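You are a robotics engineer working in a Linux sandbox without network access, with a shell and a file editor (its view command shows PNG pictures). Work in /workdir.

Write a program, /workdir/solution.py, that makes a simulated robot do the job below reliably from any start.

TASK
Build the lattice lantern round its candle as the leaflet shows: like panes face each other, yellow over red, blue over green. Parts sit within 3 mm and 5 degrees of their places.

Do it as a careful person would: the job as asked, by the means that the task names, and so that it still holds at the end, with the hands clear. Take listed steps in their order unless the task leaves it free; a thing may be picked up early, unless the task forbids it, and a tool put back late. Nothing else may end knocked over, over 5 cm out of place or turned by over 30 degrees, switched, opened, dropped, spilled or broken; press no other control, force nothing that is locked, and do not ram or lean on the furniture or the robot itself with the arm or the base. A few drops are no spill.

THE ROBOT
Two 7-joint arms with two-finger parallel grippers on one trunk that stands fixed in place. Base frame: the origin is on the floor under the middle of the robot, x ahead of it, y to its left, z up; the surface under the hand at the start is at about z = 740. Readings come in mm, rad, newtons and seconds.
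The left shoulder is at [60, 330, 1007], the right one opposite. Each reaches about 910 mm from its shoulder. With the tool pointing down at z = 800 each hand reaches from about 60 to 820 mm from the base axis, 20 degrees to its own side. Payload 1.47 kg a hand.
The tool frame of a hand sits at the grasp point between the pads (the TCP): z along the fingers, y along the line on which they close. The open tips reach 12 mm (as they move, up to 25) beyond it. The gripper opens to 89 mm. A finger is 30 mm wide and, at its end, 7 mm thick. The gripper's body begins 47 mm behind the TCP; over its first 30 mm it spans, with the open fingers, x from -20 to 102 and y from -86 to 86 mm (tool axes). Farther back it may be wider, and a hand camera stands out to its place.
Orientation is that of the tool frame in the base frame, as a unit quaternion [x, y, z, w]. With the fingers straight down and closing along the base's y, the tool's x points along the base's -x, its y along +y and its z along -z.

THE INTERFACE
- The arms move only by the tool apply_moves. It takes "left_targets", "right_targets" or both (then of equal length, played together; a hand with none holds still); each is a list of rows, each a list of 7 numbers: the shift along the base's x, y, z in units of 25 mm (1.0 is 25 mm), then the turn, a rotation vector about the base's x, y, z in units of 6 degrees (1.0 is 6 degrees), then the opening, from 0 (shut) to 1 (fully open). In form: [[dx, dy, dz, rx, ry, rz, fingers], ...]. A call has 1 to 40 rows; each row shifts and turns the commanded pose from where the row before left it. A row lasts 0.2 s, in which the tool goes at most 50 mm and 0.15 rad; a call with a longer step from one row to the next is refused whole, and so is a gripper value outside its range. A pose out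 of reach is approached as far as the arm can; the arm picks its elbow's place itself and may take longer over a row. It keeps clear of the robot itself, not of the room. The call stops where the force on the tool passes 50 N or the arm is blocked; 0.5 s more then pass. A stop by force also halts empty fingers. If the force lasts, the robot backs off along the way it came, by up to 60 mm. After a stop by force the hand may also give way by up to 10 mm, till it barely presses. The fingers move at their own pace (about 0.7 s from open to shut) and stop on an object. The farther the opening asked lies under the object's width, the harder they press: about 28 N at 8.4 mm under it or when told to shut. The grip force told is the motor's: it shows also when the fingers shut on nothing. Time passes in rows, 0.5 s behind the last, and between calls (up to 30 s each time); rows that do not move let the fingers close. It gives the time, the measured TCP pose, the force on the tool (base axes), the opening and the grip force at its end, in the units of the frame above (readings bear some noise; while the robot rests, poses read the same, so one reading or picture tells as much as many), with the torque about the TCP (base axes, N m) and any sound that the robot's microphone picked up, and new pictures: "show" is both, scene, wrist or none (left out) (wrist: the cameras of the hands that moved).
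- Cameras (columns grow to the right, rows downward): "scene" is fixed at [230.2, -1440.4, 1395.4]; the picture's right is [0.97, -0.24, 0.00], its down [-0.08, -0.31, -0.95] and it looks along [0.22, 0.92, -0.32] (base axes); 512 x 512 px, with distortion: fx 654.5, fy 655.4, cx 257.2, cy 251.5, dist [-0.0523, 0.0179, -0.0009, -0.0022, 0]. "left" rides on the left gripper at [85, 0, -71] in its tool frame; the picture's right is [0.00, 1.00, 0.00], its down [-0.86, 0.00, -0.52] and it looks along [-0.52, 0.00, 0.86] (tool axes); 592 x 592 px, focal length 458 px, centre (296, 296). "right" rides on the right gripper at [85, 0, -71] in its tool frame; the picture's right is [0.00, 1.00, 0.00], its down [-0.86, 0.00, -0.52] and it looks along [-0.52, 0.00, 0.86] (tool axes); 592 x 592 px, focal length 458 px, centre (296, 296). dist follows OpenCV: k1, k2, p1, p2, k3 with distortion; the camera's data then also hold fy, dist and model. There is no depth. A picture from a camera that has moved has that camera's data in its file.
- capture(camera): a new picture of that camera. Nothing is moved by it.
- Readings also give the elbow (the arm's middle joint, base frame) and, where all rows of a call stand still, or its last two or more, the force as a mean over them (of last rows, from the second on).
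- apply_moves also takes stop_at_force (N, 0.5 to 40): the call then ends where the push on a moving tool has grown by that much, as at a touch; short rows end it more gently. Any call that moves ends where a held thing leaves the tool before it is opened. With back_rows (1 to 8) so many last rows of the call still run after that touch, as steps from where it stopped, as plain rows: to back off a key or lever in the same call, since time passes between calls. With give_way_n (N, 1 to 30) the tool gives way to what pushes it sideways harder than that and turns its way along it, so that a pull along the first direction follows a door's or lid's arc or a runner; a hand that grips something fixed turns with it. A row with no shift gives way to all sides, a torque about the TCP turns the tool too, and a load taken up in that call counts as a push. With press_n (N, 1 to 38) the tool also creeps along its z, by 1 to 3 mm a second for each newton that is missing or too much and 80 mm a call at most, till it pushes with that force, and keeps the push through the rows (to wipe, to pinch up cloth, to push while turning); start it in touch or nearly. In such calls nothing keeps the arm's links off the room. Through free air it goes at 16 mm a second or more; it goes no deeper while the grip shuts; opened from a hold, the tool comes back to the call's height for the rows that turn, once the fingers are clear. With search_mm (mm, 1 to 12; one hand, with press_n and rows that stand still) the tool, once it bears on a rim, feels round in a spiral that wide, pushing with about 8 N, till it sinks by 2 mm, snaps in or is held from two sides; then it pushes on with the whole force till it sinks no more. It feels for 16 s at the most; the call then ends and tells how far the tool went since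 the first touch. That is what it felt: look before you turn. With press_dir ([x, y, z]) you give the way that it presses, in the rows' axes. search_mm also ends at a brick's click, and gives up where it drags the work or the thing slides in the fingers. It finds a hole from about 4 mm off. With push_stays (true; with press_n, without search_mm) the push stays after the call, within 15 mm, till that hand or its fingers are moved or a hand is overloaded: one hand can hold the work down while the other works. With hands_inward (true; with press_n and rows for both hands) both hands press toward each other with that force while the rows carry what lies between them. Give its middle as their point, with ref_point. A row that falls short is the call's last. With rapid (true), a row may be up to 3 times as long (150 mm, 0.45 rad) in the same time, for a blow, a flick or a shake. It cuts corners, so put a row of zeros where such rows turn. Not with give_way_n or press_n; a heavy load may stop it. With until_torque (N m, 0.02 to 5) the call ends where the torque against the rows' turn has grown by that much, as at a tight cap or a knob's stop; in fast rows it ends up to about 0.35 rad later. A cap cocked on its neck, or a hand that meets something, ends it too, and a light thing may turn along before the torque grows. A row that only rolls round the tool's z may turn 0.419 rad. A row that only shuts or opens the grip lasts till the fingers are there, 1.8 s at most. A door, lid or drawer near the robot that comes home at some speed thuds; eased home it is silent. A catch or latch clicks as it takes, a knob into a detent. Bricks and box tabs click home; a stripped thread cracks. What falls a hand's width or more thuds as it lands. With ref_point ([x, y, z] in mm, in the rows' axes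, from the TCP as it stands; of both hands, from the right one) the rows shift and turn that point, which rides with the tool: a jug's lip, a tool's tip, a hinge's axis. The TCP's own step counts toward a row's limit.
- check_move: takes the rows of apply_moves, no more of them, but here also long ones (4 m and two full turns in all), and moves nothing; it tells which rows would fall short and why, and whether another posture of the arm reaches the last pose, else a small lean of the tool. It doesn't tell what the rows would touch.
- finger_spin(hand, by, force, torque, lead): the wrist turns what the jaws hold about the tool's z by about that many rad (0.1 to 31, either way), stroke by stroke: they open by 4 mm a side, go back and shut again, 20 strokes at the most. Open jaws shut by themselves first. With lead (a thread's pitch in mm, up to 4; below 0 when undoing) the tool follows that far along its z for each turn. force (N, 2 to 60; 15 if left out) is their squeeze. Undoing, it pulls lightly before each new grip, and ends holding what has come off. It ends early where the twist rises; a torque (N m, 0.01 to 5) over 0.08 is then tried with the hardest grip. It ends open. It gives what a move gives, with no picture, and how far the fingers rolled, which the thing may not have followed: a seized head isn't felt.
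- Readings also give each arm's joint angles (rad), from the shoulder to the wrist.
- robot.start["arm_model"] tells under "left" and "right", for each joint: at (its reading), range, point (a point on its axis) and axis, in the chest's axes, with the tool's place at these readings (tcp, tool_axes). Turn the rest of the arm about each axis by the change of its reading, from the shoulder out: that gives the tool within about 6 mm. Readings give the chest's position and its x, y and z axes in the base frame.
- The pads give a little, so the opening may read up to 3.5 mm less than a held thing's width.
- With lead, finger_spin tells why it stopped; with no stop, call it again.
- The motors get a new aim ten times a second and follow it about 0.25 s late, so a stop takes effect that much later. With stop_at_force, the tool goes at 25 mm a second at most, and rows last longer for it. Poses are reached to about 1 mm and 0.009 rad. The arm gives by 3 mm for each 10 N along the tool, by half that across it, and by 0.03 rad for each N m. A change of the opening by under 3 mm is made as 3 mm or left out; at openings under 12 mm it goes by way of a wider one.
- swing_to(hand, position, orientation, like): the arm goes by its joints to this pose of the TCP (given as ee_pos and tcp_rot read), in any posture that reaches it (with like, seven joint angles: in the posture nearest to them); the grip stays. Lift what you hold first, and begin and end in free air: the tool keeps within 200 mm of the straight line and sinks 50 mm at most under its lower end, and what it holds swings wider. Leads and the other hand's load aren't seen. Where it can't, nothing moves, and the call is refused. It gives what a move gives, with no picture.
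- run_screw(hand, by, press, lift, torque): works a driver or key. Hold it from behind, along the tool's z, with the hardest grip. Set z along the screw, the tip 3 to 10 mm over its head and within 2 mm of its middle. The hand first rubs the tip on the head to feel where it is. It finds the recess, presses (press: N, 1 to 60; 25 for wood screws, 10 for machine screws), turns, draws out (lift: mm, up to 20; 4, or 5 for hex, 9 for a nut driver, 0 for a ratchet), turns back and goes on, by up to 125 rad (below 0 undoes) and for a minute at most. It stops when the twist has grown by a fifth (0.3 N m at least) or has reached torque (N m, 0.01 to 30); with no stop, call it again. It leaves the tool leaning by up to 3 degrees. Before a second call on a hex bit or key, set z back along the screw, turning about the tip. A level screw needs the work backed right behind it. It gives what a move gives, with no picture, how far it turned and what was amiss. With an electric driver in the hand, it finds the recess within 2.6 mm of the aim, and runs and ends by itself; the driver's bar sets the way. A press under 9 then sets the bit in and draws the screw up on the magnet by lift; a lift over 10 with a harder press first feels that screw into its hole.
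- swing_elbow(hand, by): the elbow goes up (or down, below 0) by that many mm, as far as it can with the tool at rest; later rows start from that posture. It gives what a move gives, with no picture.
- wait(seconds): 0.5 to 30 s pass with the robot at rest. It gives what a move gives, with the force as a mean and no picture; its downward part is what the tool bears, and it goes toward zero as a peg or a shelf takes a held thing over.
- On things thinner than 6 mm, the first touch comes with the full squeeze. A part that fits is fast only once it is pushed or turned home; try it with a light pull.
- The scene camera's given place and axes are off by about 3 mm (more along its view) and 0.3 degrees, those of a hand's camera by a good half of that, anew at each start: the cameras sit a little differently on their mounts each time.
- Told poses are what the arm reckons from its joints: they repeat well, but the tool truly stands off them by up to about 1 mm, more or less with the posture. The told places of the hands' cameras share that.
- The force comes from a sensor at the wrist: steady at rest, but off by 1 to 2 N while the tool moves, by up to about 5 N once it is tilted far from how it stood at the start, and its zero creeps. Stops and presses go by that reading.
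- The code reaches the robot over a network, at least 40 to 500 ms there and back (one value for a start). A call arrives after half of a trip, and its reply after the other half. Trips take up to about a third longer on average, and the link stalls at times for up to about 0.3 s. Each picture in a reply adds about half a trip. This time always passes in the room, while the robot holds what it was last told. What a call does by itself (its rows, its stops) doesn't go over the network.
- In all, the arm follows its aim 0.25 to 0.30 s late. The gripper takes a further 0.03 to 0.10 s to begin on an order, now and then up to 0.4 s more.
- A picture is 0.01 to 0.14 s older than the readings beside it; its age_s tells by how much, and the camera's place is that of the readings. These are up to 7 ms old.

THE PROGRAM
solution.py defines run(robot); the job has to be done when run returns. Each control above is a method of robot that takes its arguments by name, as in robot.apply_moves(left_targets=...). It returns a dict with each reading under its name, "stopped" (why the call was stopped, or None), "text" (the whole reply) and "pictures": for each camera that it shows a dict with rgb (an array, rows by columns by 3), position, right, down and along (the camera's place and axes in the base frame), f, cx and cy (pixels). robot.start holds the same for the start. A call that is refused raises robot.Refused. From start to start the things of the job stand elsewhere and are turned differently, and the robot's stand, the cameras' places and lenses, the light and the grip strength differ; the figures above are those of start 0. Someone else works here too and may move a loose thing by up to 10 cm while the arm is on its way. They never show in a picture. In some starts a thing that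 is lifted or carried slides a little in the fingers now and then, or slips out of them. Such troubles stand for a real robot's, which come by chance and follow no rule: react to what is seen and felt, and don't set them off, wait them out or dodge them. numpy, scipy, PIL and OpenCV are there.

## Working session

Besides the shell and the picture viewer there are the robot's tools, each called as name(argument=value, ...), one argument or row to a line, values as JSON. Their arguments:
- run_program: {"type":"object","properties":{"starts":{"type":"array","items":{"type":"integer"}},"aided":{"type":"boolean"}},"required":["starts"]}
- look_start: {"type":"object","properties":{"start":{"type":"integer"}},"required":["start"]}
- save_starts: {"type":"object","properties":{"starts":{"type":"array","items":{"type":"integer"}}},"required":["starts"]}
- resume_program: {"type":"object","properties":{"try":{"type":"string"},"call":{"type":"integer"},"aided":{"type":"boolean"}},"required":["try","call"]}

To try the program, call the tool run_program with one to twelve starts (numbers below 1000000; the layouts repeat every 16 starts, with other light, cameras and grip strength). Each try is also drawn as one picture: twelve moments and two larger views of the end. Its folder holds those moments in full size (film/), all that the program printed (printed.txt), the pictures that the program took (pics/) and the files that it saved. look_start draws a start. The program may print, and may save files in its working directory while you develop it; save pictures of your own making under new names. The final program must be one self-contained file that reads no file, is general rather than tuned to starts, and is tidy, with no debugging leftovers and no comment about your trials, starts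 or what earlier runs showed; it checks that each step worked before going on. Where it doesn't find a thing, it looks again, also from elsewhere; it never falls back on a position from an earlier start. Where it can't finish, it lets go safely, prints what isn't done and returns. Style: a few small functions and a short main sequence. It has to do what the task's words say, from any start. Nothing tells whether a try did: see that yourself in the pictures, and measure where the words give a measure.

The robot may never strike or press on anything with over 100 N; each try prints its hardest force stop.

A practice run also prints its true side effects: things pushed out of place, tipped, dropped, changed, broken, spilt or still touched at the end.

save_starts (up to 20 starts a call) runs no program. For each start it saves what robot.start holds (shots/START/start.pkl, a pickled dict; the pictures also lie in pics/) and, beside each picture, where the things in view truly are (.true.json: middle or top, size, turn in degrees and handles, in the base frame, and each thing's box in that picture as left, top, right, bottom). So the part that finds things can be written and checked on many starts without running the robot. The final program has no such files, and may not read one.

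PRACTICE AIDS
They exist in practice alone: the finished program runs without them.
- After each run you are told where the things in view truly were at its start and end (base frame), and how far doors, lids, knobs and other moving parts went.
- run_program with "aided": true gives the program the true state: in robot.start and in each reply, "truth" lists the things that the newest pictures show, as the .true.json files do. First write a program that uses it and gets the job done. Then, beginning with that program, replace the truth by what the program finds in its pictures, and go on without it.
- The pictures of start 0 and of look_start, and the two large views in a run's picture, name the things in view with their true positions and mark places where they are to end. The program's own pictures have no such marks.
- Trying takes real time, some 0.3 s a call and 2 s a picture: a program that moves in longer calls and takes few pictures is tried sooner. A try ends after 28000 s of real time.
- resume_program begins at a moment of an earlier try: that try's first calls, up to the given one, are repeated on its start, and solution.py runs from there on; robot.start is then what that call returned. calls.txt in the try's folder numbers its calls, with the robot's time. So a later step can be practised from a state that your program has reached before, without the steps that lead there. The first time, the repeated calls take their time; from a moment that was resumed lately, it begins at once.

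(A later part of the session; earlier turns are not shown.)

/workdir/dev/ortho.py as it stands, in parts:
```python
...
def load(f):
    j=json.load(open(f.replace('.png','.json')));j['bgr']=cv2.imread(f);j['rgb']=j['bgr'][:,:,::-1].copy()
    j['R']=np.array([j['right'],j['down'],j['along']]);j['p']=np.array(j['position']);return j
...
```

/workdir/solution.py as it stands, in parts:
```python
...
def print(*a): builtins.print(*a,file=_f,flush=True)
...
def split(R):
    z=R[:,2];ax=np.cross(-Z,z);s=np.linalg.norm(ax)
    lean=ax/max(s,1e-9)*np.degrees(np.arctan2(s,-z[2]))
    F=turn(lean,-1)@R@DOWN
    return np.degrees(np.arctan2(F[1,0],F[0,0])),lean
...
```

run_program(
  starts=[1,2,3,4,5,6,8,11],
  aided=true,
)

```text
start 1: the program ran to its end; ended at 407 s after 229 calls; force stops 0; side effects: none; picture: runs/010_start1/film.png
truly, at the start (base frame, mm): lantern base middle [613.0, 154.0, 758.0], turned -47.0 degrees; grooved post middle [609.0, 503.0, 818.0], turned -89.0 degrees; grooved post middle [610.0, 447.0, 818.0], turned -89.0 degrees; grooved post middle [611.0, 391.0, 818.0], turned -89.0 degrees; grooved post middle [612.0, 335.0, 818.0], turned -89.0 degrees; red pane middle [568.0, -213.0, 774.0], turned -86.0 degrees; yellow pane middle [561.0, -103.0, 774.0], turned -86.0 degrees; cross rail middle [354.0, 525.0, 757.0], turned 124.0 degrees; green pane middle [641.0, -98.0, 774.0], turned -86.0 degrees; blue pane middle [608.0, -210.0, 774.0], turned -86.0 degrees; cross rail middle [667.0, 355.0, 746.0], turned -89.0 degrees; red pane middle [601.0, -100.0, 774.0], turned -86.0 degrees; yellow pane middle [648.0, -207.0, 774.0], turned -86.0 degrees; cross rail middle [439.0, 384.0, 757.0], turned 19.0 degrees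; green pane middle [528.0, -215.0, 774.0], turned -86.0 degrees; blue pane middle [521.0, -106.0, 774.0], turned -86.0 degrees
truly, at the end (base frame, mm): lantern base middle [511.0, 82.0, 758.0], turned -47.0 degrees; grooved post middle [568.0, 80.0, 823.0], turned -137.0 degrees; grooved post middle [513.0, 139.0, 823.0], turned -138.0 degrees; grooved post middle [455.0, 84.0, 823.0], turned -137.0 degrees; grooved post middle [510.0, 26.0, 823.0], turned -138.0 degrees; red pane middle [719.0, -69.0, 742.0], turned -72.0 degrees; yellow pane middle [547.0, -28.0, 753.0], turned -101.0 degrees; cross rail middle [541.0, 110.0, 775.0], turned 133.0 degrees; green pane middle [538.0, 53.0, 792.0], turned -136.0 degrees; blue pane middle [608.0, -210.0, 774.0], turned -86.0 degrees; cross rail middle [667.0, 355.0, 746.0], turned -89.0 degrees; red pane middle [482.0, 56.0, 792.0], turned 133.0 degrees; yellow pane middle [482.0, 54.0, 854.0], turned 133.0 degrees; cross rail middle [483.0, 55.0, 823.0], turned -47.0 degrees; green pane middle [443.0, 152.0, 745.0], turned 133.0 degrees; blue pane middle [521.0, -106.0, 774.0], turned -86.0 degrees

start 2: the program ran to its end; ended at 347 s after 169 calls; force stops 0; side effects: none; picture: runs/010_start2/film.png
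truly, at the start (base frame, mm): lantern base middle [631.0, -22.0, 758.0], turned -5.0 degrees; grooved post middle [729.0, 363.0, 818.0], turned -90.0 degrees; grooved post middle [728.0, 307.0, 818.0], turned -90.0 degrees; grooved post middle [728.0, 251.0, 818.0], turned -90.0 degrees; grooved post middle [728.0, 195.0, 818.0], turned -90.0 degrees; red pane middle [648.0, -325.0, 774.0], turned -88.0 degrees; yellow pane middle [644.0, -215.0, 774.0], turned -88.0 degrees; cross rail middle [648.0, 200.0, 757.0], turned 84.0 degrees; green pane middle [724.0, -212.0, 774.0], turned -88.0 degrees; blue pane middle [688.0, -323.0, 774.0], turned -88.0 degrees; cross rail middle [460.0, 384.0, 754.0], turned 22.0 degrees; red pane middle [684.0, -213.0, 774.0], turned -88.0 degrees; yellow pane middle [728.0, -322.0, 774.0], turned -88.0 degrees; cross rail middle [554.0, 149.0, 754.0], turned -30.0 degrees; green pane middle [608.0, -326.0, 774.0], turned -88.0 degrees; blue pane middle [604.0, -216.0, 774.0], turned -88.0 degrees
truly, at the end (base frame, mm): lantern base middle [557.0, -22.0, 758.0], turned -5.0 degrees; grooved post middle [601.0, 14.0, 823.0], turned -95.0 degrees; grooved post middle [521.0, 21.0, 823.0], turned -94.0 degrees; grooved post middle [513.0, -58.0, 823.0], turned -95.0 degrees; grooved post middle [594.0, -66.0, 823.0], turned -95.0 degrees; red pane middle [561.0, 18.0, 792.0], turned -5.0 degrees; yellow pane middle [644.0, -215.0, 774.0], turned -88.0 degrees; cross rail middle [648.0, 200.0, 757.0], turned 84.0 degrees; green pane middle [598.0, -25.0, 792.0], turned -95.0 degrees; blue pane middle [687.0, -323.0, 774.0], turned -88.0 degrees; cross rail middle [460.0, 384.0, 754.0], turned 22.0 degrees; red pane middle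 [554.0, -62.0, 792.0], turned 175.0 degrees; yellow pane middle [727.0, -322.0, 774.0], turned -88.0 degrees; cross rail middle [554.0, 149.0, 753.0], turned -30.0 degrees; green pane middle [517.0, -19.0, 792.0], turned 85.0 degrees; blue pane middle [604.0, -216.0, 774.0], turned -88.0 degrees

start 3: the program ran to its end; ended at 401 s after 199 calls; force stops 0; side effects: none; picture: runs/010_start3/film.png
truly, at the start (base frame, mm): lantern base middle [645.0, -8.0, 758.0], turned -149.0 degrees; grooved post middle [722.0, 349.0, 818.0], turned -90.0 degrees; grooved post middle [722.0, 293.0, 818.0], turned -90.0 degrees; grooved post middle [722.0, 237.0, 818.0], turned -90.0 degrees; grooved post middle [722.0, 181.0, 818.0], turned -90.0 degrees; red pane middle [657.0, -391.0, 774.0], turned -100.0 degrees; yellow pane middle [675.0, -282.0, 774.0], turned -100.0 degrees; cross rail middle [542.0, 167.0, 757.0], turned 149.0 degrees; green pane middle [754.0, -296.0, 774.0], turned -100.0 degrees; blue pane middle [696.0, -397.0, 774.0], turned -100.0 degrees; cross rail middle [637.0, 125.0, 746.0], turned -179.0 degrees; red pane middle [715.0, -289.0, 774.0], turned -100.0 degrees; yellow pane middle [735.0, -404.0, 774.0], turned -100.0 degrees; cross rail middle [456.0, 152.0, 755.0], turned -12.0 degrees; green pane middle [617.0, -384.0, 774.0], turned -100.0 degrees; blue pane middle [636.0, -275.0, 774.0], turned -100.0 degrees
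truly, at the end (base frame, mm): lantern base middle [567.0, -8.0, 758.0], turned -149.0 degrees; grooved post middle [553.0, -63.0, 823.0], turned -151.0 degrees; grooved post middle [623.0, -22.0, 824.0], turned -150.0 degrees; grooved post middle [581.0, 47.0, 823.0], turned -149.0 degrees; grooved post middle [512.0, 6.0, 823.0], turned -148.0 degrees; red pane middle [588.0, -43.0, 792.0], turned -149.0 degrees; yellow pane middle [589.0, -42.0, 854.0], turned -149.0 degrees; cross rail middle [588.0, -43.0, 823.0], turned -149.0 degrees; green pane middle [533.0, -28.0, 792.0], turned -59.0 degrees; blue pane middle [696.0, -397.0, 774.0], turned -100.0 degrees; cross rail middle [637.0, 125.0, 746.0], turned -179.0 degrees; red pane middle [547.0, 27.0, 792.0], turned -148.0 degrees; yellow pane middle [735.0, -404.0, 774.0], turned -100.0 degrees; cross rail middle [456.0, 152.0, 755.0], turned -12.0 degrees; green pane middle [602.0, 13.0, 792.0], turned -59.0 degrees; blue pane middle [636.0, -275.0, 774.0], turned -100.0 degrees

start 4: the program ran to its end; ended at 309 s after 157 calls; force stops 0; side effects: none; picture: runs/010_start4/film.png
truly, at the start (base frame, mm): lantern base middle [494.0, 140.0, 758.0], turned -144.0 degrees; grooved post middle [628.0, 547.0, 818.0], turned -84.0 degrees; grooved post middle [633.0, 491.0, 818.0], turned -84.0 degrees; grooved post middle [639.0, 435.0, 818.0], turned -84.0 degrees; grooved post middle [645.0, 379.0, 818.0], turned -84.0 degrees; red pane middle [564.0, -158.0, 774.0], turned -90.0 degrees; yellow pane middle [564.0, -48.0, 774.0], turned -90.0 degrees; cross rail middle [409.0, 543.0, 757.0], turned 173.0 degrees; green pane middle [644.0, -48.0, 774.0], turned -90.0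 degrees; blue pane middle [604.0, -158.0, 774.0], turned -90.0 degrees; cross rail middle [422.0, 424.0, 757.0], turned 43.0 degrees; red pane middle [604.0, -48.0, 774.0], turned -90.0 degrees; yellow pane middle [644.0, -158.0, 774.0], turned -90.0 degrees; cross rail middle [387.0, 476.0, 757.0], turned -16.0 degrees; green pane middle [524.0, -158.0, 774.0], turned -90.0 degrees; blue pane middle [524.0, -48.0, 774.0], turned -90.0 degrees
truly, at the end (base frame, mm): lantern base middle [493.0, 80.0, 758.0], turned -144.0 degrees; grooved post middle [484.0, 24.0, 823.0], turned -144.0 degrees; grooved post middle [549.0, 70.0, 823.0], turned -145.0 degrees; grooved post middle [502.0, 135.0, 823.0], turned -144.0 degrees; grooved post middle [437.0, 89.0, 823.0], turned -145.0 degrees; red pane middle [570.0, -180.0, 774.0], turned -87.0 degrees; yellow pane middle [565.0, -70.0, 774.0], turned -87.0 degrees; cross rail middle [516.0, 47.0, 775.0], turned -144.0 degrees; green pane middle [645.0, -66.0, 774.0], turned -87.0 degrees; blue pane middle [610.0, -178.0, 774.0], turned -87.0 degrees; cross rail middle [470.0, 112.0, 775.0], turned 36.0 degrees; red pane middle [605.0, -68.0, 774.0], turned -87.0 degrees; yellow pane middle [650.0, -176.0, 774.0], turned -87.0 degrees; cross rail middle [387.0, 476.0, 757.0], turned -16.0 degrees; green pane middle [530.0, -182.0, 774.0], turned -87.0 degrees; blue pane middle [525.0, -72.0, 774.0], turned -87.0 degrees

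start 5: the program ran to its end; ended at 337 s after 161 calls; force stops 0; side effects: none; picture: runs/010_start5/film.png
truly, at the start (base frame, mm): lantern base middle [513.0, -13.0, 758.0], turned 156.0 degrees; grooved post middle [622.0, 349.0, 818.0], turned -90.0 degrees; grooved post middle [622.0, 293.0, 818.0], turned -90.0 degrees; grooved post middle [622.0, 237.0, 818.0], turned -90.0 degrees; grooved post middle [622.0, 181.0, 818.0], turned -90.0 degrees; red pane middle [573.0, -330.0, 774.0], turned -92.0 degrees; yellow pane middle [577.0, -220.0, 774.0], turned -92.0 degrees; cross rail middle [385.0, 121.0, 746.0], turned -10.0 degrees; green pane middle [657.0, -223.0, 774.0], turned -92.0 degrees; blue pane middle [613.0, -332.0, 774.0], turned -92.0 degrees; cross rail middle [522.0, 151.0, 757.0], turned 169.0 degrees; red pane middle [617.0, -222.0, 774.0], turned -92.0 degrees; yellow pane middle [653.0, -333.0, 774.0], turned -92.0 degrees; cross rail middle [351.0, 260.0, 747.0], turned 103.0 degrees; green pane middle [533.0, -329.0, 774.0], turned -92.0 degrees; blue pane middle [537.0, -219.0, 774.0], turned -92.0 degrees
truly, at the end (base frame, mm): lantern base middle [513.0, -13.0, 758.0], turned 156.0 degrees; grooved post middle [460.0, -33.0, 823.0], turned -114.0 degrees; grooved post middle [533.0, -66.0, 823.0], turned -115.0 degrees; grooved post middle [566.0, 8.0, 823.0], turned -114.0 degrees; grooved post middle [493.0, 40.0, 823.0], turned -114.0 degrees; red pane middle [497.0, -49.0, 792.0], turned 156.0 degrees; yellow pane middle [577.0, -220.0, 774.0], turned -92.0 degrees; cross rail middle [385.0, 121.0, 746.0], turned -10.0 degrees; green pane middle [477.0, 4.0, 792.0], turned -114.0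 degrees; blue pane middle [613.0, -332.0, 774.0], turned -92.0 degrees; cross rail middle [522.0, 151.0, 757.0], turned 169.0 degrees; red pane middle [530.0, 24.0, 792.0], turned 156.0 degrees; yellow pane middle [653.0, -333.0, 774.0], turned -92.0 degrees; cross rail middle [351.0, 260.0, 747.0], turned 103.0 degrees; green pane middle [550.0, -28.0, 792.0], turned -114.0 degrees; blue pane middle [537.0, -219.0, 774.0], turned -92.0 degrees

start 6: the program crashed; ended at 111 s after 55 calls; force stops 0; side effects: lantern post0 is still touched; picture: runs/010_start6/film.png
truly, at the start (base frame, mm): lantern base middle [613.0, -39.0, 758.0], turned -116.0 degrees; grooved post middle [622.0, 299.0, 818.0], turned -90.0 degrees; grooved post middle [622.0, 243.0, 818.0], turned -90.0 degrees; grooved post middle [622.0, 187.0, 818.0], turned -90.0 degrees; grooved post middle [622.0, 131.0, 818.0], turned -90.0 degrees; red pane middle [552.0, -445.0, 774.0], turned -94.0 degrees; yellow pane middle [559.0, -336.0, 774.0], turned -94.0 degrees; cross rail middle [435.0, 270.0, 757.0], turned -90.0 degrees; green pane middle [639.0, -341.0, 774.0], turned -94.0 degrees; blue pane middle [592.0, -448.0, 774.0], turned -94.0 degrees; cross rail middle [449.0, 155.0, 757.0], turned -54.0 degrees; red pane middle [599.0, -338.0, 774.0], turned -94.0 degrees; yellow pane middle [632.0, -451.0, 774.0], turned -94.0 degrees; cross rail middle [488.0, 347.0, 747.0], turned 171.0 degrees; green pane middle [512.0, -443.0, 774.0], turned -94.0 degrees; blue pane middle [519.0, -333.0, 774.0], turned -94.0 degrees
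truly, at the end (base frame, mm): lantern base middle [651.0, -4.0, 758.0], turned -115.0 degrees; grooved post middle [622.0, 299.0, 964.0], turned -90.0 degrees; grooved post middle [622.0, 243.0, 818.0], turned -90.0 degrees; grooved post middle [622.0, 187.0, 818.0], turned -90.0 degrees; grooved post middle [622.0, 131.0, 818.0], turned -90.0 degrees; red pane middle [552.0, -445.0, 774.0], turned -94.0 degrees; yellow pane middle [559.0, -336.0, 774.0], turned -94.0 degrees; cross rail middle [435.0, 270.0, 757.0], turned -90.0 degrees; green pane middle [639.0, -341.0, 774.0], turned -94.0 degrees; blue pane middle [592.0, -448.0, 774.0], turned -94.0 degrees; cross rail middle [449.0, 155.0, 757.0], turned -54.0 degrees; red pane middle [599.0, -338.0, 774.0], turned -94.0 degrees; yellow pane middle [632.0, -451.0, 774.0], turned -94.0 degrees; cross rail middle [488.0, 347.0, 747.0], turned 171.0 degrees; green pane middle [512.0, -443.0, 774.0], turned -94.0 degrees; blue pane middle [519.0, -333.0, 774.0], turned -94.0 degrees
Traceback (most recent call last):
  File "solution.py", line 128, in run
    for c,g in zip(get('post'),[(40,40),(-40,40),(-40,-40),(40,-40)]): move(L,R,'post',c,[*g,56.5,0],57,36,90)
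                                                                       ~~~~^^^^^^^^^^^^^^^^^^^^^^^^^^^^^^^^^^^
  File "solution.py", line 98, in move
    k=min([k for k in range(0,360,sym) if ok(A,g,down(gy+k))],key=lambda k:abs(psi(A,g,down(gy+k))-180))
ValueError: min() iterable argument is empty

start 8: the program ran to its end; ended at 421 s after 200 calls; force stops 0; side effects: none; picture: runs/010_start8/film.png
truly, at the start (base frame, mm): lantern base middle [585.0, 66.0, 758.0], turned -105.0 degrees; grooved post middle [757.0, 422.0, 818.0], turned -87.0 degrees; grooved post middle [760.0, 366.0, 818.0], turned -87.0 degrees; grooved post middle [762.0, 310.0, 818.0], turned -87.0 degrees; grooved post middle [765.0, 254.0, 818.0], turned -87.0 degrees; red pane middle [695.0, -277.0, 774.0], turned -102.0 degrees; yellow pane middle [719.0, -169.0, 774.0], turned -102.0 degrees; cross rail middle [678.0, 303.0, 757.0], turned 1.0 degrees; green pane middle [797.0, -187.0, 774.0], turned -102.0 degrees; blue pane middle [734.0, -285.0, 774.0], turned -102.0 degrees; cross rail middle [601.0, 245.0, 757.0], turned -63.0 degrees; red pane middle [758.0, -178.0, 774.0], turned -102.0 degrees; yellow pane middle [773.0, -294.0, 774.0], turned -102.0 degrees; cross rail middle [508.0, 346.0, 757.0], turned -173.0 degrees; green pane middle [656.0, -268.0, 774.0], turned -102.0 degrees; blue pane middle [680.0, -161.0, 774.0], turned -102.0 degrees
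truly, at the end (base frame, mm): lantern base middle [523.0, 66.0, 758.0], turned -102.0 degrees; grooved post middle [554.0, 19.0, 823.0], turned -101.0 degrees; grooved post middle [570.0, 97.0, 823.0], turned -102.0 degrees; grooved post middle [492.0, 114.0, 824.0], turned -101.0 degrees; grooved post middle [765.0, 254.0, 818.0], turned -87.0 degrees; red pane middle [562.0, 58.0, 792.0], turned -102.0 degrees; yellow pane middle [632.0, 37.0, 742.0], turned -122.0 degrees; cross rail middle [678.0, 303.0, 757.0], turned 1.0 degrees; green pane middle [797.0, -186.0, 774.0], turned -102.0 degrees; blue pane middle [734.0, -285.0, 774.0], turned -102.0 degrees; cross rail middle [562.0, 57.0, 823.0], turned -102.0 degrees; red pane middle [484.0, 74.0, 792.0], turned -101.0 degrees; yellow pane middle [484.0, 75.0, 854.0], turned -102.0 degrees; cross rail middle [483.0, 72.0, 823.0], turned 78.0 degrees; green pane middle [531.0, 105.0, 792.0], turned 169.0 degrees; blue pane middle [680.0, -161.0, 774.0], turned -102.0 degrees

start 11: the program ran to its end; ended at 369 s after 199 calls; force stops 0; side effects: none; picture: runs/010_start11/film.png
truly, at the start (base frame, mm): lantern base middle [611.0, 30.0, 758.0], turned -29.0 degrees; grooved post middle [722.0, 418.0, 818.0], turned -87.0 degrees; grooved post middle [725.0, 362.0, 818.0], turned -87.0 degrees; grooved post middle [728.0, 306.0, 818.0], turned -87.0 degrees; grooved post middle [731.0, 250.0, 818.0], turned -87.0 degrees; red pane middle [654.0, -298.0, 774.0], turned -97.0 degrees; yellow pane middle [668.0, -189.0, 774.0], turned -97.0 degrees; cross rail middle [500.0, 185.0, 746.0], turned -1.0 degrees; green pane middle [747.0, -199.0, 774.0], turned -97.0 degrees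; blue pane middle [694.0, -303.0, 774.0], turned -97.0 degrees; cross rail middle [594.0, 219.0, 757.0], turned -91.0 degrees; red pane middle [707.0, -194.0, 774.0], turned -97.0 degrees; yellow pane middle [734.0, -308.0, 774.0], turned -97.0 degrees; cross rail middle [460.0, 314.0, 747.0], turned -80.0 degrees; green pane middle [615.0, -293.0, 774.0], turned -97.0 degrees; blue pane middle [628.0, -184.0, 774.0], turned -97.0 degrees
truly, at the end (base frame, mm): lantern base middle [551.0, 28.0, 758.0], turned -30.0 degrees; grooved post middle [605.0, 43.0, 823.0], turned -120.0 degrees; grooved post middle [536.0, 83.0, 823.0], turned -120.0 degrees; grooved post middle [496.0, 13.0, 823.0], turned -121.0 degrees; grooved post middle [566.0, -26.0, 823.0], turned -120.0 degrees; red pane middle [571.0, 62.0, 792.0], turned 150.0 degrees; yellow pane middle [571.0, 63.0, 854.0], turned 150.0 degrees; cross rail middle [500.0, 185.0, 746.0], turned -1.0 degrees; green pane middle [586.0, 9.0, 792.0], turned -120.0 degrees; cross rail middle [571.0, 63.0, 823.0], turned -30.0 degrees; red pane middle [528.0, -4.0, 802.0], turned -119.0 degrees; yellow pane middle [734.0, -308.0, 774.0], turned -97.0 degrees; cross rail middle [460.0, 314.0, 747.0], turned -80.0 degrees; green pane middle [517.0, 48.0, 792.0], turned -120.0 degrees; blue pane middle [628.0, -184.0, 774.0], turned -97.0 degrees; cross rail middle [651.0, 245.0, 757.0], turned 82.0 degrees
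```

```bash
cd /workdir; cp solution.py dev/proto.py
for d in $(ls -d runs/* | tail -8); do echo "== $d"; python3 - $d <<'E'
import sys,re,numpy as np
blocks=re.split(r'\n(?=[a-z])',open(sys.argv[1]+'/out.txt').read())
for b in blocks:
    v=[(m[0],np.array(m[1].split(),float),float(m[2]),int(m[3])) for m in re.findall(r'(\w+) inhand \[(.*?)\] yaw (\S+) tilt (\d+)',b)]
    e=re.search(r'end \[(.*?)\] (\d+)',b);sh=re.search(r'short \[(.*?)\]',b)
    odd='MOVED' in b or 'LOST' in b or b.startswith(('unre','base')) or "['" in b or '["' in b or any(np.abs(x[1]-v[0][1]).max()>2.6 or x[3]>1 for x in v) or (sh and float(sh[1].split()[2])>0)
    if odd: print(re.sub(' +',' ',b.replace('\n','|').replace('inhand','').replace('yaw','').replace('tilt',''))[:1100])
E
done
```

```text
== runs/010_start1
base [511. 80. 770.] {'name': 'lantern base', 'centre': [511.0, 82.0, 758.0], 'size': [128.0, 128.0, 37.0], '': -47.0, '': 0, 'foot_top_z': [740.0, 777.0]}
post [612. 335. 818.]| grip [ 0.4 -0.7 56.1] -0.0 0 op 20.0 20.9| F [-0.4, 0.0, -0.1]| lift [ 0. 0. 70.7] -0.0 0 op 20.0 20.9| up [ 0.5 0.1 71. ] -0.0 0 op 20.0 21.2| carry [ 0.1 0.1 71. ] 0.0 0 op 20.0 21.5| hover [-0.8 -0.3 70.9] -0.1 0 op 20.0 20.7| l 8 [510.6 24.7 894.4] e [ 1.57 -0.77 15.9 ] F [0.3, -0.5, -0.7] op 20.0 []| down [-1.1 0.1 70.4] 0.0 1 op 20.0 20.6| short [ 1.6 -0.8 10.9]| end [-0. 0.5 -3.5] 0 [755.0, 892.0]
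red pane [ 568. -213. 774.]| r 29 [ 567.1 -208.9 935.8] e [-0.41 -2.88 0.89] F [-0.5, -0.1, 0.2] op 60.1 []| grip [-0.3 -0.1 33. ] -0.3 0 op 3.9 19.3| F [-0.2, -0.4, 0.3]| lift [ 0. -0.2 33.4] -0.2 0 op 3.9 18.8| up [ 0.1 -0.1 39.1] -0.3 0 op 3.9 19.1| r 18 [546. 55.2 964.6] e [ 5.75 -54.08 -0.4 ] F [-0.5, -0.2, -0.1] op 3.9 ['right hand out of reach, approached as far as the arm can: row 16 (row 16: joint 1 at its end (1 is at the shoulder); short by 19.0 mm and 0.14 rad)']| carry [-0. 0. 38.6] 0.2 0 op 3.9 18.6| r 2 [546.2 55.5 964.8] e [ 5.95 -53.78 2.8 ] F [-0.4, 0.0, -0.2] op 3.9 ['right hand out of reach, approached as far as the arm can: row 1 (row 1: joint 1 at its end (1 is at the shoulder); short by 27.0 mm and 0.0 rad)']| hover [-0.5 -0.5 38.8] -0.5 0 op 3.9 18.3| r 39 [546. 59.7 950.5] e [ 5.75 -49.58 128.5 ] F [-0.5, -0.1, 0.3] op 3.9 ['right hand out of reach, approached as far as the arm can: row 5 (row 5: joint 1 at its end (1 is at the shoulder); short by 5.0 mm and 0.0 rad)']| down [-0.1 -0.3 38.5] -0.3 0 op 3.9 18.9| short [ 5.7 -49.6 123.5]| r 1 [546. 59.7 950.5] 
red pane [ 601. -100. 774.]| r 1 [547.1 59.1 955.6] e [ 0.9 -1.4 -4.4] F [-0.9, -0.1, 0.2] op 60.3 ['right hand out of reach, approached as far as the arm can: row 1 (row 1: joint 1 at its end (1 is at the shoulder); short by 5.0 mm and 0.0 rad)']| grip [-1. 0.5 32.8] -0.2 1 op 3.9 18.8| F [-0.5, -0.3, 0.3]| lift [-1.1 -0. 32.6] -0.2 0 op 3.9 19.3| up [-1.6 0.3 33.3] -0.1 0 op 3.9 18.5| carry [-1.5 0.3 32.4] -0.3 0 op 3.9 18.8| hover [-1. -0.7 33.2] 0.5 0 op 3.9 18.6| down [-1.2 0.5 32.5] -0.1 0 op 3.9 18.5| short [ 1.4 0.8 -2.5]| end [ 0.3 1.3 -2. ] 0 [768.0, 816.0]
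green pane [ 528. -215. 774.]| grip [-0.9 -0.1 31.7] -0.1 1 op 3.9 19.3| F [-0.3, -0.1, 0.2]| lift [-1.4 0.4 31.6] -0.1 0 op 3.9 18.6| up [-0.6 0.4 31.8] -0.1 0 op 3.9 18.9| r 9 [488.4 87.9 962.8] e [ 4.68 -23.35 -2.2 ] F [-0.9, 0.1, 0.0] op 3.9 ['right hand out of reach, approached as far as the arm can: row 9 (row 9: joint 1 at its end (1 is at the shoulder); short by 25.0 mm and 0.07 rad)']| carry [-1. 0.6 31.8] 0.1 0 op 3.9 18.9| r 1 [488.1 88.2 963.1] e [ 4.38 -23.05 1.1 ] F [-0.5, -0.3, 0.1] op 3.9 ['right hand out of reach, approached as far as the arm can: row 1 (row 1: joint 1 at its end (1 is at the shoulder); short by 24.0 mm and 0.0 rad)']| hover [-1. -0.5 32.1] -0.0 0 op 3.9 18.8| r 36 [487.5 100.5 871.4] e [ 3.78 -10.75 49.4 ] F [-0.2, -0.1, 3.3] op 3.9 ['right hand out of reach, approached as far as the arm can: row 25 (row 25: joint 1 at its end (1 is at the shoulder); short by 5.0 mm and 0.0 rad)']| down [-0.7 0.1 31.4] -0.5 0 op 3.9 18.6| short [ 3.8 -10.8 44.4]| r 5 [487.7 100.8 875.2] e [ 3.98 -10.45 -86.8 ] F [-0.3, -0.2, -0.2] op 14.0 ['right hand out of reach, 
yellow pane [ 561. -103. 774.]| r 10 [ 559.6 -104.4 809.3] e [-1.4 -1.4 2.3] F [0.0, 0.2, 0.4] op 19.5 []| grip [ 1.4 0.3 35.5] 0.2 1 op 3.9 19.4| F [0.2, 0.0, 0.4]| lift [ 1.7 0.2 35. ] 0.2 1 op 3.9 18.5| up [ 1.2 0.1 35.9] 0.3 1 op 3.9 19.0| r 18 [546. 58.1 965.1] e [ 5.75 -51.18 0.1 ] F [-0.3, 0.2, 0.1] op 3.9 ['right hand out of reach, approached as far as the arm can: row 14 (row 14: joint 1 at its end (1 is at the shoulder); short by 5.0 mm and 0.035 rad)']| carry [ 0.9 -0.1 35.1] 0.6 0 op 3.9 19.0| r 2 [545.7 58. 964.9] e [ 5.45 -51.28 2.9 ] F [-0.3, -0.3, 0.0] op 3.9 ['right hand out of reach, approached as far as the arm can: row 1 (row 1: joint 1 at its end (1 is at the shoulder);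 short by 25.0 mm and 0.0 rad)']| hover [ 1.1 -0.2 35.9] 0.4 0 op 3.9 18.6| r 24 [545.8 59.1 961.6] e [ 5.55 -50.18 77.6 ] F [0.3, -0.1, 0.2] op 3.9 ['right hand out of reach, approached as far as the arm can: row 2 (row 2: joint 1 at its end (1 is at the shoulder); short by 5.0 mm and 0.0 rad)']| down [ 2.1 -0.3 35.6] 0.4 0 op 3.9 19.3| short [ 5.5 -50.2 72.6]| r 3 [546.3 60. 961.6] e [ 6.05 -49.2
== runs/010_start11
base [551. 30. 770.] {'name': 'lantern base', 'centre': [551.0, 28.0, 758.0], 'size': [128.0, 128.0, 37.0], '': -30.0, '': 0, 'foot_top_z': [740.0, 777.0]}
red pane [ 707. -194. 774.]| grip [ 0.8 -0.1 32.8] 0.1 1 op 3.8 21.2| F [0.1, -0.2, 0.1]| lift [ 1.3 -0.1 32.8] 0.1 0 op 3.8 21.8| up [ 0.8 -0. 32.9] -0.0 0 op 3.8 21.4| carry [ 2. 0. 32.1] -0.1 0 op 3.8 21.6| hover [ 2. 0.3 33. ] -0.3 0 op 3.8 22.5| r 36 [532.9 -6.8 947.5] e [ 1.9 -0.16 125.5 ] F [0.1, 0.0, -0.2] op 3.8 []| down [ 2. 0.1 32.5] -0.3 1 op 3.8 22.1| short [ 1.9 -0.2 120.5]| end [-3. 2.6 8. ] 90 [768.0, 837.0]
== runs/010_start2
base [557. -22. 770.] {'name': 'lantern base', 'centre': [557.0, -22.0, 758.0], 'size': [128.0, 128.0, 37.0], '': -5.0, '': 0, 'foot_top_z': [740.0, 777.0]}
red pane [ 648. -325. 774.]| grip [ 0. 0.3 34.4] -0.1 1 op 4.1 25.3| F [0.7, 0.1, -0.2]| lift [-0.2 0.1 34.6] -0.3 0 op 4.1 25.9| up [-0.5 0.4 34.2] -0.3 0 op 4.1 25.5| carry [-0.9 0.7 37. ] 0.2 0 op 4.1 25.3| hover [-0.2 0.3 36.5] 0.0 0 op 4.1 25.4| r 36 [560.2 18.5 829. ] e [-0.29 0.65 7. ] F [2.0, 0.0, 0.1] op 4.1 []| down [-0.2 0.6 37. ] 0.0 0 op 4.1 26.4| short [-0.3 0.7 2. ]| end [-0.5 0.2 -2. ] 0 [768.0, 816.0]
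green pane [ 608. -326. 774.]| grip [-0.4 0. 31.6] -0.3 0 op 4.1 25.6| F [0.4, -0.4, 0.1]| lift [-0.7 0.3 32. ] -0.3 0 op 4.1 26.2| up [-0.8 -0.4 32. ] -0.3 0 op 4.1 25.6| carry [-1.5 -0.3 38.4] -0.1 1 op 4.1 25.9| hover [-1.3 -0.4 39.2] 0.2 1 op 4.1 25.5| r 36 [517.5 -17.5 830.5] e [0.35 1.01 8.5 ] F [-0.1, 0.6, 0.3] op 4.1 []| down [-1.3 -0.6 38.5] 0.3 0 op 4.1 25.9| short [0.3 1. 3.5]| end [-0.2 -0.5 -2. ] 0 [768.0, 816.0]|
== runs/010_start3
base [567. -8. 770.] {'name': 'lantern base', 'centre': [567.0, -8.0, 758.0], 'size': [128.0, 128.0, 37.0], '': -149.0, '': 0, 'foot_top_z': [740.0, 777.0]}
== runs/010_start4
base [494. 80. 770.] {'name': 'lantern base', 'centre': [493.0, 80.0, 758.0], 'size': [128.0, 128.0, 37.0], '': -144.0, '': 0, 'foot_top_z': [740.0, 777.0]}
red pane [ 564. -158. 774.]|MOVED {'name': 'red pane', 'centre': [570.0, -180.0, 774.0], 'size': [69.0, 4.0, 48.0], '': -87.0, '': 0, 'foot_top_z': [750.0, 798.0]}
red pane [604. -48. 774.]|MOVED {'name': 'red pane', 'centre': [605.0, -68.0, 774.0], 'size': [69.0, 4.0, 48.0], '': -87.0, '': 0, 'foot_top_z': [750.0, 798.0]}
green pane [644. -48. 774.]|MOVED {'name': 'green pane', 'centre': [645.0, -66.0, 774.0], 'size': [69.0, 4.0, 48.0], '': -87.0, '': 0, 'foot_top_z': [750.0, 798.0]}
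green pane [ 524. -158. 774.]|MOVED {'name': 'green pane', 'centre': [530.0, -182.0, 774.0], 'size': [69.0, 4.0, 48.0], '': -87.0, '': 0, 'foot_top_z': [750.0, 798.0]}
yellow pane [564. -48. 774.]|MOVED {'name': 'yellow pane', 'centre': [565.0, -70.0, 774.0], 'size': [69.0, 4.0, 48.0], '': -87.0, '': 0, 'foot_top_z': [750.0, 798.0]}
yellow pane [ 644. -158. 774.]|MOVED {'name': 'yellow pane', 'centre': [650.0, -176.0, 774.0], 'size': [69.0, 4.0, 48.0], '': -87.0, '': 0, 'foot_top_z': [750.0, 798.0]}|
== runs/010_start5
== runs/010_start6
base [545. -39. 770.] {'name': 'lantern base', 'centre': [651.0, -4.0, 758.0], 'size': [128.0, 128.0, 37.0], '': -115.0, '': 0, 'foot_top_z': [740.0, 777.0]}
== runs/010_start8
base [523. 66. 770.] {'name': 'lantern base', 'centre': [523.0, 66.0, 758.0], 'size': [128.0, 128.0, 37.0], '': -102.0, '': 0, 'foot_top_z': [740.0, 777.0]}
unreachable
unreachable
yellow pane [ 719. -169. 774.]| grip [-2.6 -0.1 33.6] 0.1 0 op 4.0 25.4| F [-0.5, -0.2, 0.7]| lift [-2.2 0.6 34.1] 0.1 0 op 4.0 26.1| up [-1.5 0.2 33.6] 0.1 0 op 4.0 25.4| r 7 [582.4 31.5 965.8] e [ 20.27 -26.18 0.8 ] F [-0.2, -0.1, -0.1] op 4.0 ['right hand out of reach, approached as far as the arm can: row 7 (row 7: joint 1 at its end (1 is at the shoulder); short by 33.0 mm and 0.0 rad)']| carry [-1.7 -0.1 33.8] 0.0 0 op 4.0 25.1| r 1 [579.1 34.3 965.6] e [ 16.97 -23.38 3.6 ] F [-0.3, 0.1, -0.1] op 4.0 ['right hand out of reach, approached as far as the arm can: row 1 (row 1: joint 1 at its end (1 is at the shoulder); short by 30.0 mm and 0.0 rad)']| hover [-2.5 0.4 33.6] 0.0 0 op 4.0 25.9| down [-2.1 0. 33.3] -0.1 1 op 4.0 25.4| short [ 1. 0.3 -4.7]| r 4 [563.3 57. 922.5] e [ 1.17 -0.68 -39.5 ] F [-0.3, 0.0, 0.4] op 14.1 ['right hand out of reach, approached as far as the arm can: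 row 3 (row 3: joint 1 at its end (1 is at the shoulder); short by 19.0 mm and 0.0 rad)']| end [ 69.9 -20.7 -114. ] 90 [740.0, 744.0]
yellow pane [ 773. -294. 774.]| r 1 [563.8 56. 929.6] e [ 0.5 -1. -30.4] F [0.0, -0.2, 0.0] op 60.0 ['right hand out of reach, approached as far as the arm can: row 1 (row 1: joint 1 at its end (1 is at the shoulder); short by 31.0 mm and 0.0 rad)']| grip [ 0.1 0.4 32.4] 0.3 0 op 4.0 25.7| F [-0.1, -0.2, 0.5]| lift [ 0.8 0.1 32.8] 0.3 0 op 4.0 25.9| up [ 0.2 0.7 32.4] 0.3 0 op 4.0 25.2| carry [ 0.7 -0.3 32. ] 0.3 0 op 4.0 25.5| hover [ 0.8 -0.3 31.8] 0.3 0 op 4.0 25.5| down [ 0.3 0.3 31.9] 0.3 0 op 4.0 25.6| short [ 0.7 0.3 -3.1]| end [ 0.1 0.7 -2. ] 0 [830.0, 878.0]|
```

```bash
cd /workdir
python3 - <<'E'
import pickle,numpy as np
from scipy.spatial.transform import Rotation as Rot
np.set_printoptions(suppress=True,precision=2,linewidth=200)
L=pickle.load(open('runs/010_start1/log.pkl','rb'))
for e in L[:42]:
    if e['side']=='right': print(e['tag'][:9],e['read']['right_ee_pos'],np.array(e['read']['right_joint angles']))
m=pickle.load(open('shots/1/start.pkl','rb'))['arm_model']
def fk(side,q):
    a=m[side];R=np.eye(3);t=np.zeros(3)
    for p,ax,d in zip(a['point'],a['axis'],np.array(q)-a['at']):
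        r=Rot.from_rotvec(np.array(ax)*d).as_matrix();t=t+R@(p-r@p);R=R@r
    return R@a['tcp']+t+[0,0,1007],R@np.array(a['tool_axes']).T
def ik(r,z):
    a=np.hypot(293,52.5);b=np.hypot(342.5,77.5);x=r-76;h=z+247-1007;d=np.hypot(x,h)
    j2=np.arctan2(x,h)-np.arccos((a*a+d*d-b*b)/2/a/d)-np.arctan2(52.5,293)
    j4=np.pi-np.arccos((a*a+b*b-d*d)/2/a/b)+np.arctan2(52.5,293)+np.arctan2(77.5,342.5)
    return np.array([0,j2,0,j4,0,np.pi-j2-j4,0])
for s in m:
    q=ik(500,950);q[0]=.3;q[6]=.1;p,R=fk(s,q);print(s,q,p,R[:,0],R[:,2])
for a,b in[((300,960),(680,960)),((450,1020),(660,1020)),((350,1080),(670,950))]:
    print([round(fk('left',ik(*a)*(1-t)+ik(*b)*t)[0][2]) for t in np.linspace(0,1,7)])
E
```

```text
survey [430.9, -200.1, 1078.6] [-0.   -0.3   0.29  2.02  0.08  1.41  1.83]
survey [430.9, -251.8, 1078.6] [ 0.38 -0.34 -0.14  2.06 -0.05  1.42 -1.32]
survey [661.1, -231.5, 1060.2] [ 0.28  0.51 -0.18  1.09  0.09  1.55 -1.46]
survey [660.6, -330.9, 1059.4] [ 0.31  0.5  -0.48  1.15  0.22  1.54 -0.12]
survey [661.0, -330.5, 1059.3] [ 0.46  0.56 -0.73  1.14  0.36  1.56  1.38]
cal [605.6, 142.0, 882.0] [ 0.61  0.91  0.2   0.99 -0.18  1.12 -2.55]
cal [573.3, 145.9, 953.3] [ 0.82  0.61 -0.1   1.31  0.06  0.94 -0.88]
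cal [595.6, 142.5, 879.6] [ 0.94  0.9  -0.39  1.05  0.34  1.11  0.73]
cal [588.8, 108.8, 950.7] [ 1.09  0.79 -0.69  1.13  0.52  1.24  2.18]
pre red p [567.1, -208.9, 935.8] [ 2.22 -0.9  -1.58  1.81 -0.91  1.42 -0.8 ]
hover red [546.2, 55.5, 964.8] [ 3.06 -1.09 -1.62  1.25 -1.1   1.68  1.59]
pre red p [601.2, -91.9, 934.2] [ 2.68 -1.31 -1.39  1.46 -1.32  1.78 -0.59]
hover red [483.1, 55.8, 961.2] [ 2.92 -1.05 -1.54  1.53 -1.05  1.61  2.14]
pre green [640.9, -89.8, 934.0] [ 2.79 -1.27 -1.47  1.25 -1.31  1.76 -0.7 ]
hover gre [538.6, 53.3, 960.6] [ 3.03 -1.17 -1.51  1.29 -1.19  1.73  0.47]
pre green [527.4, -207.4, 933.3] [ 2.22 -1.39 -1.24  1.93 -1.27  1.81 -0.57]
hover gre [488.1, 88.2, 963.1] [ 3.06 -1.06 -1.59  1.39 -1.06  1.64  0.5 ]
obs rail [457.8, -118.0, 1070.2] [ 1.95 -1.12 -1.04  2.11 -0.81  1.31  2.94]
left [0.3  0.12 0.   1.95 0.   1.07 0.1 ] [537.72 182.16 950.09] [ 0.98 -0.2  -0.  ] [-0.  0. -1.]
right [0.3  0.12 0.   1.95 0.   1.07 0.1 ] [ 537.77 -182.26  950.21] [0.98 0.2  0.  ] [ 0.  0. -1.]
[960, 1001, 1025, 1031, 1021, 997, 960]
[1020, 1035, 1043, 1045, 1042, 1033, 1020]
[1080, 1087, 1082, 1065, 1037, 998, 950]
```

```bash
cd /workdir
cd dev; cat > t.py <<'E'
import pickle,numpy as np,cv2,glob
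np.set_printoptions(suppress=True,precision=2,linewidth=200)
rows=[]
for f in sorted(glob.glob('../runs/010*/log.pkl'))+['../runs/009_start13/log.pkl']:
    L=pickle.load(open(f,'rb'));st={'left':[],'right':[]};ims=[]
    if 'start6' in f: print([(e['tag'],e['side'][0],[t['centre'][:2] for t in e['truth'] if 'base' in t['name']]) for e in L][3:9])
    for i,e in enumerate(L):
        p=e['pic'];R=np.array([p['right'],p['down'],p['along']])
        g=np.mgrid[450:720:6,-450:450:6,745:746].reshape(3,-1).T;q=(g-p['position'])@R.T;uv=(q[:,:2]/q[:,2:]*p['f']+296).astype(int);m=(q[:,2]>0)&(uv>=0).all(1)&(uv<592).all(1)
        im=np.log(cv2.GaussianBlur(p['rgb'].astype(np.float32),(0,0),.8)+8);r=im[...,0]-im[...,1];b=im[...,2]-im[...,1];l=im[...,1]
        s=np.dstack([r,b,l])[uv[m,1],uv[m,0]]
        if len(s)<20: continue
        s=s[s[:,2]>np.percentile(s[:,2],90)-.5];ref=np.median(s,0);st[e['side']].append(ref)
        if i in(2,12):
            r=r-ref[0];b=b-ref[1];l=l-ref[2]
            v=np.dstack([128+(r+.5*b)*400,128+l*0,128+b*200]).clip(0,255).astype(np.uint8)
            ims+=[cv2.resize(x,(296,296),interpolation=cv2.INTER_AREA) for x in(p['rgb'],v)]
    print(f[12:19],*[(np.mean(v,0),np.std(v,0)) for v in st.values()]);rows.append(np.hstack(ims))
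cv2.imwrite('../pics/a.jpg',np.vstack([rows[i] for i in(2,4,5,6)])[...,::-1])
E
python3 t.py | sed 's/array//g'
```

```text
start1/ (([ 0.2 , -0.36,  5.03], dtype=float32), ([0.02, 0.03, 0.08], dtype=float32)) (([ 0.2 , -0.36,  4.98], dtype=float32), ([0.02, 0.02, 0.06], dtype=float32))
start11 (([ 0.15, -0.32,  5.18], dtype=float32), ([0.01, 0.02, 0.07], dtype=float32)) (([ 0.17, -0.3 ,  5.1 ], dtype=float32), ([0.01, 0.02, 0.05], dtype=float32))
start2/ (([ 0.2 , -0.35,  5.06], dtype=float32), ([0.02, 0.02, 0.08], dtype=float32)) (([ 0.19, -0.33,  5.08], dtype=float32), ([0.02, 0.02, 0.06], dtype=float32))
start3/ (([ 0.19, -0.35,  5.05], dtype=float32), ([0.02, 0.02, 0.08], dtype=float32)) (([ 0.19, -0.33,  5.05], dtype=float32), ([0.01, 0.02, 0.07], dtype=float32))
start4/ (([ 0.19, -0.32,  4.97], dtype=float32), ([0.02, 0.03, 0.1 ], dtype=float32)) (([ 0.2 , -0.31,  5.21], dtype=float32), ([0.02, 0.02, 0.07], dtype=float32))
start5/ (([ 0.16, -0.32,  5.03], dtype=float32), ([0.01, 0.02, 0.07], dtype=float32)) (([ 0.27, -0.42,  4.85], dtype=float32), ([0.01, 0.02, 0.05], dtype=float32))
[('survey', 'r', [[613.0, -39.0]]), ('survey', 'r', [[613.0, -39.0]]), ('cal', 'r', [[613.0, -39.0]]), ('cal', 'r', [[613.0, -39.0]]), ('cal', 'r', [[613.0, -39.0]]), ('cal', 'r', [[613.0, -39.0]])]
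start6/ (([ 0.2 , -0.32,  5.  ], dtype=float32), ([0.02, 0.02, 0.07], dtype=float32)) (([ 0.17, -0.33,  4.97], dtype=float32), ([0.01, 0.02, 0.06], dtype=float32))
start8/ (([ 0.19, -0.34,  5.12], dtype=float32), ([0.01, 0.01, 0.07], dtype=float32)) (([ 0.22, -0.34,  5.04], dtype=float32), ([0.01, 0.01, 0.06], dtype=float32))
start13 (([ 0.22, -0.33,  5.02], dtype=float32), ([0.01, 0.02, 0.07], dtype=float32)) (([ 0.2 , -0.29,  5.04], dtype=float32), ([0.01, 0.02, 0.06], dtype=float32))
```

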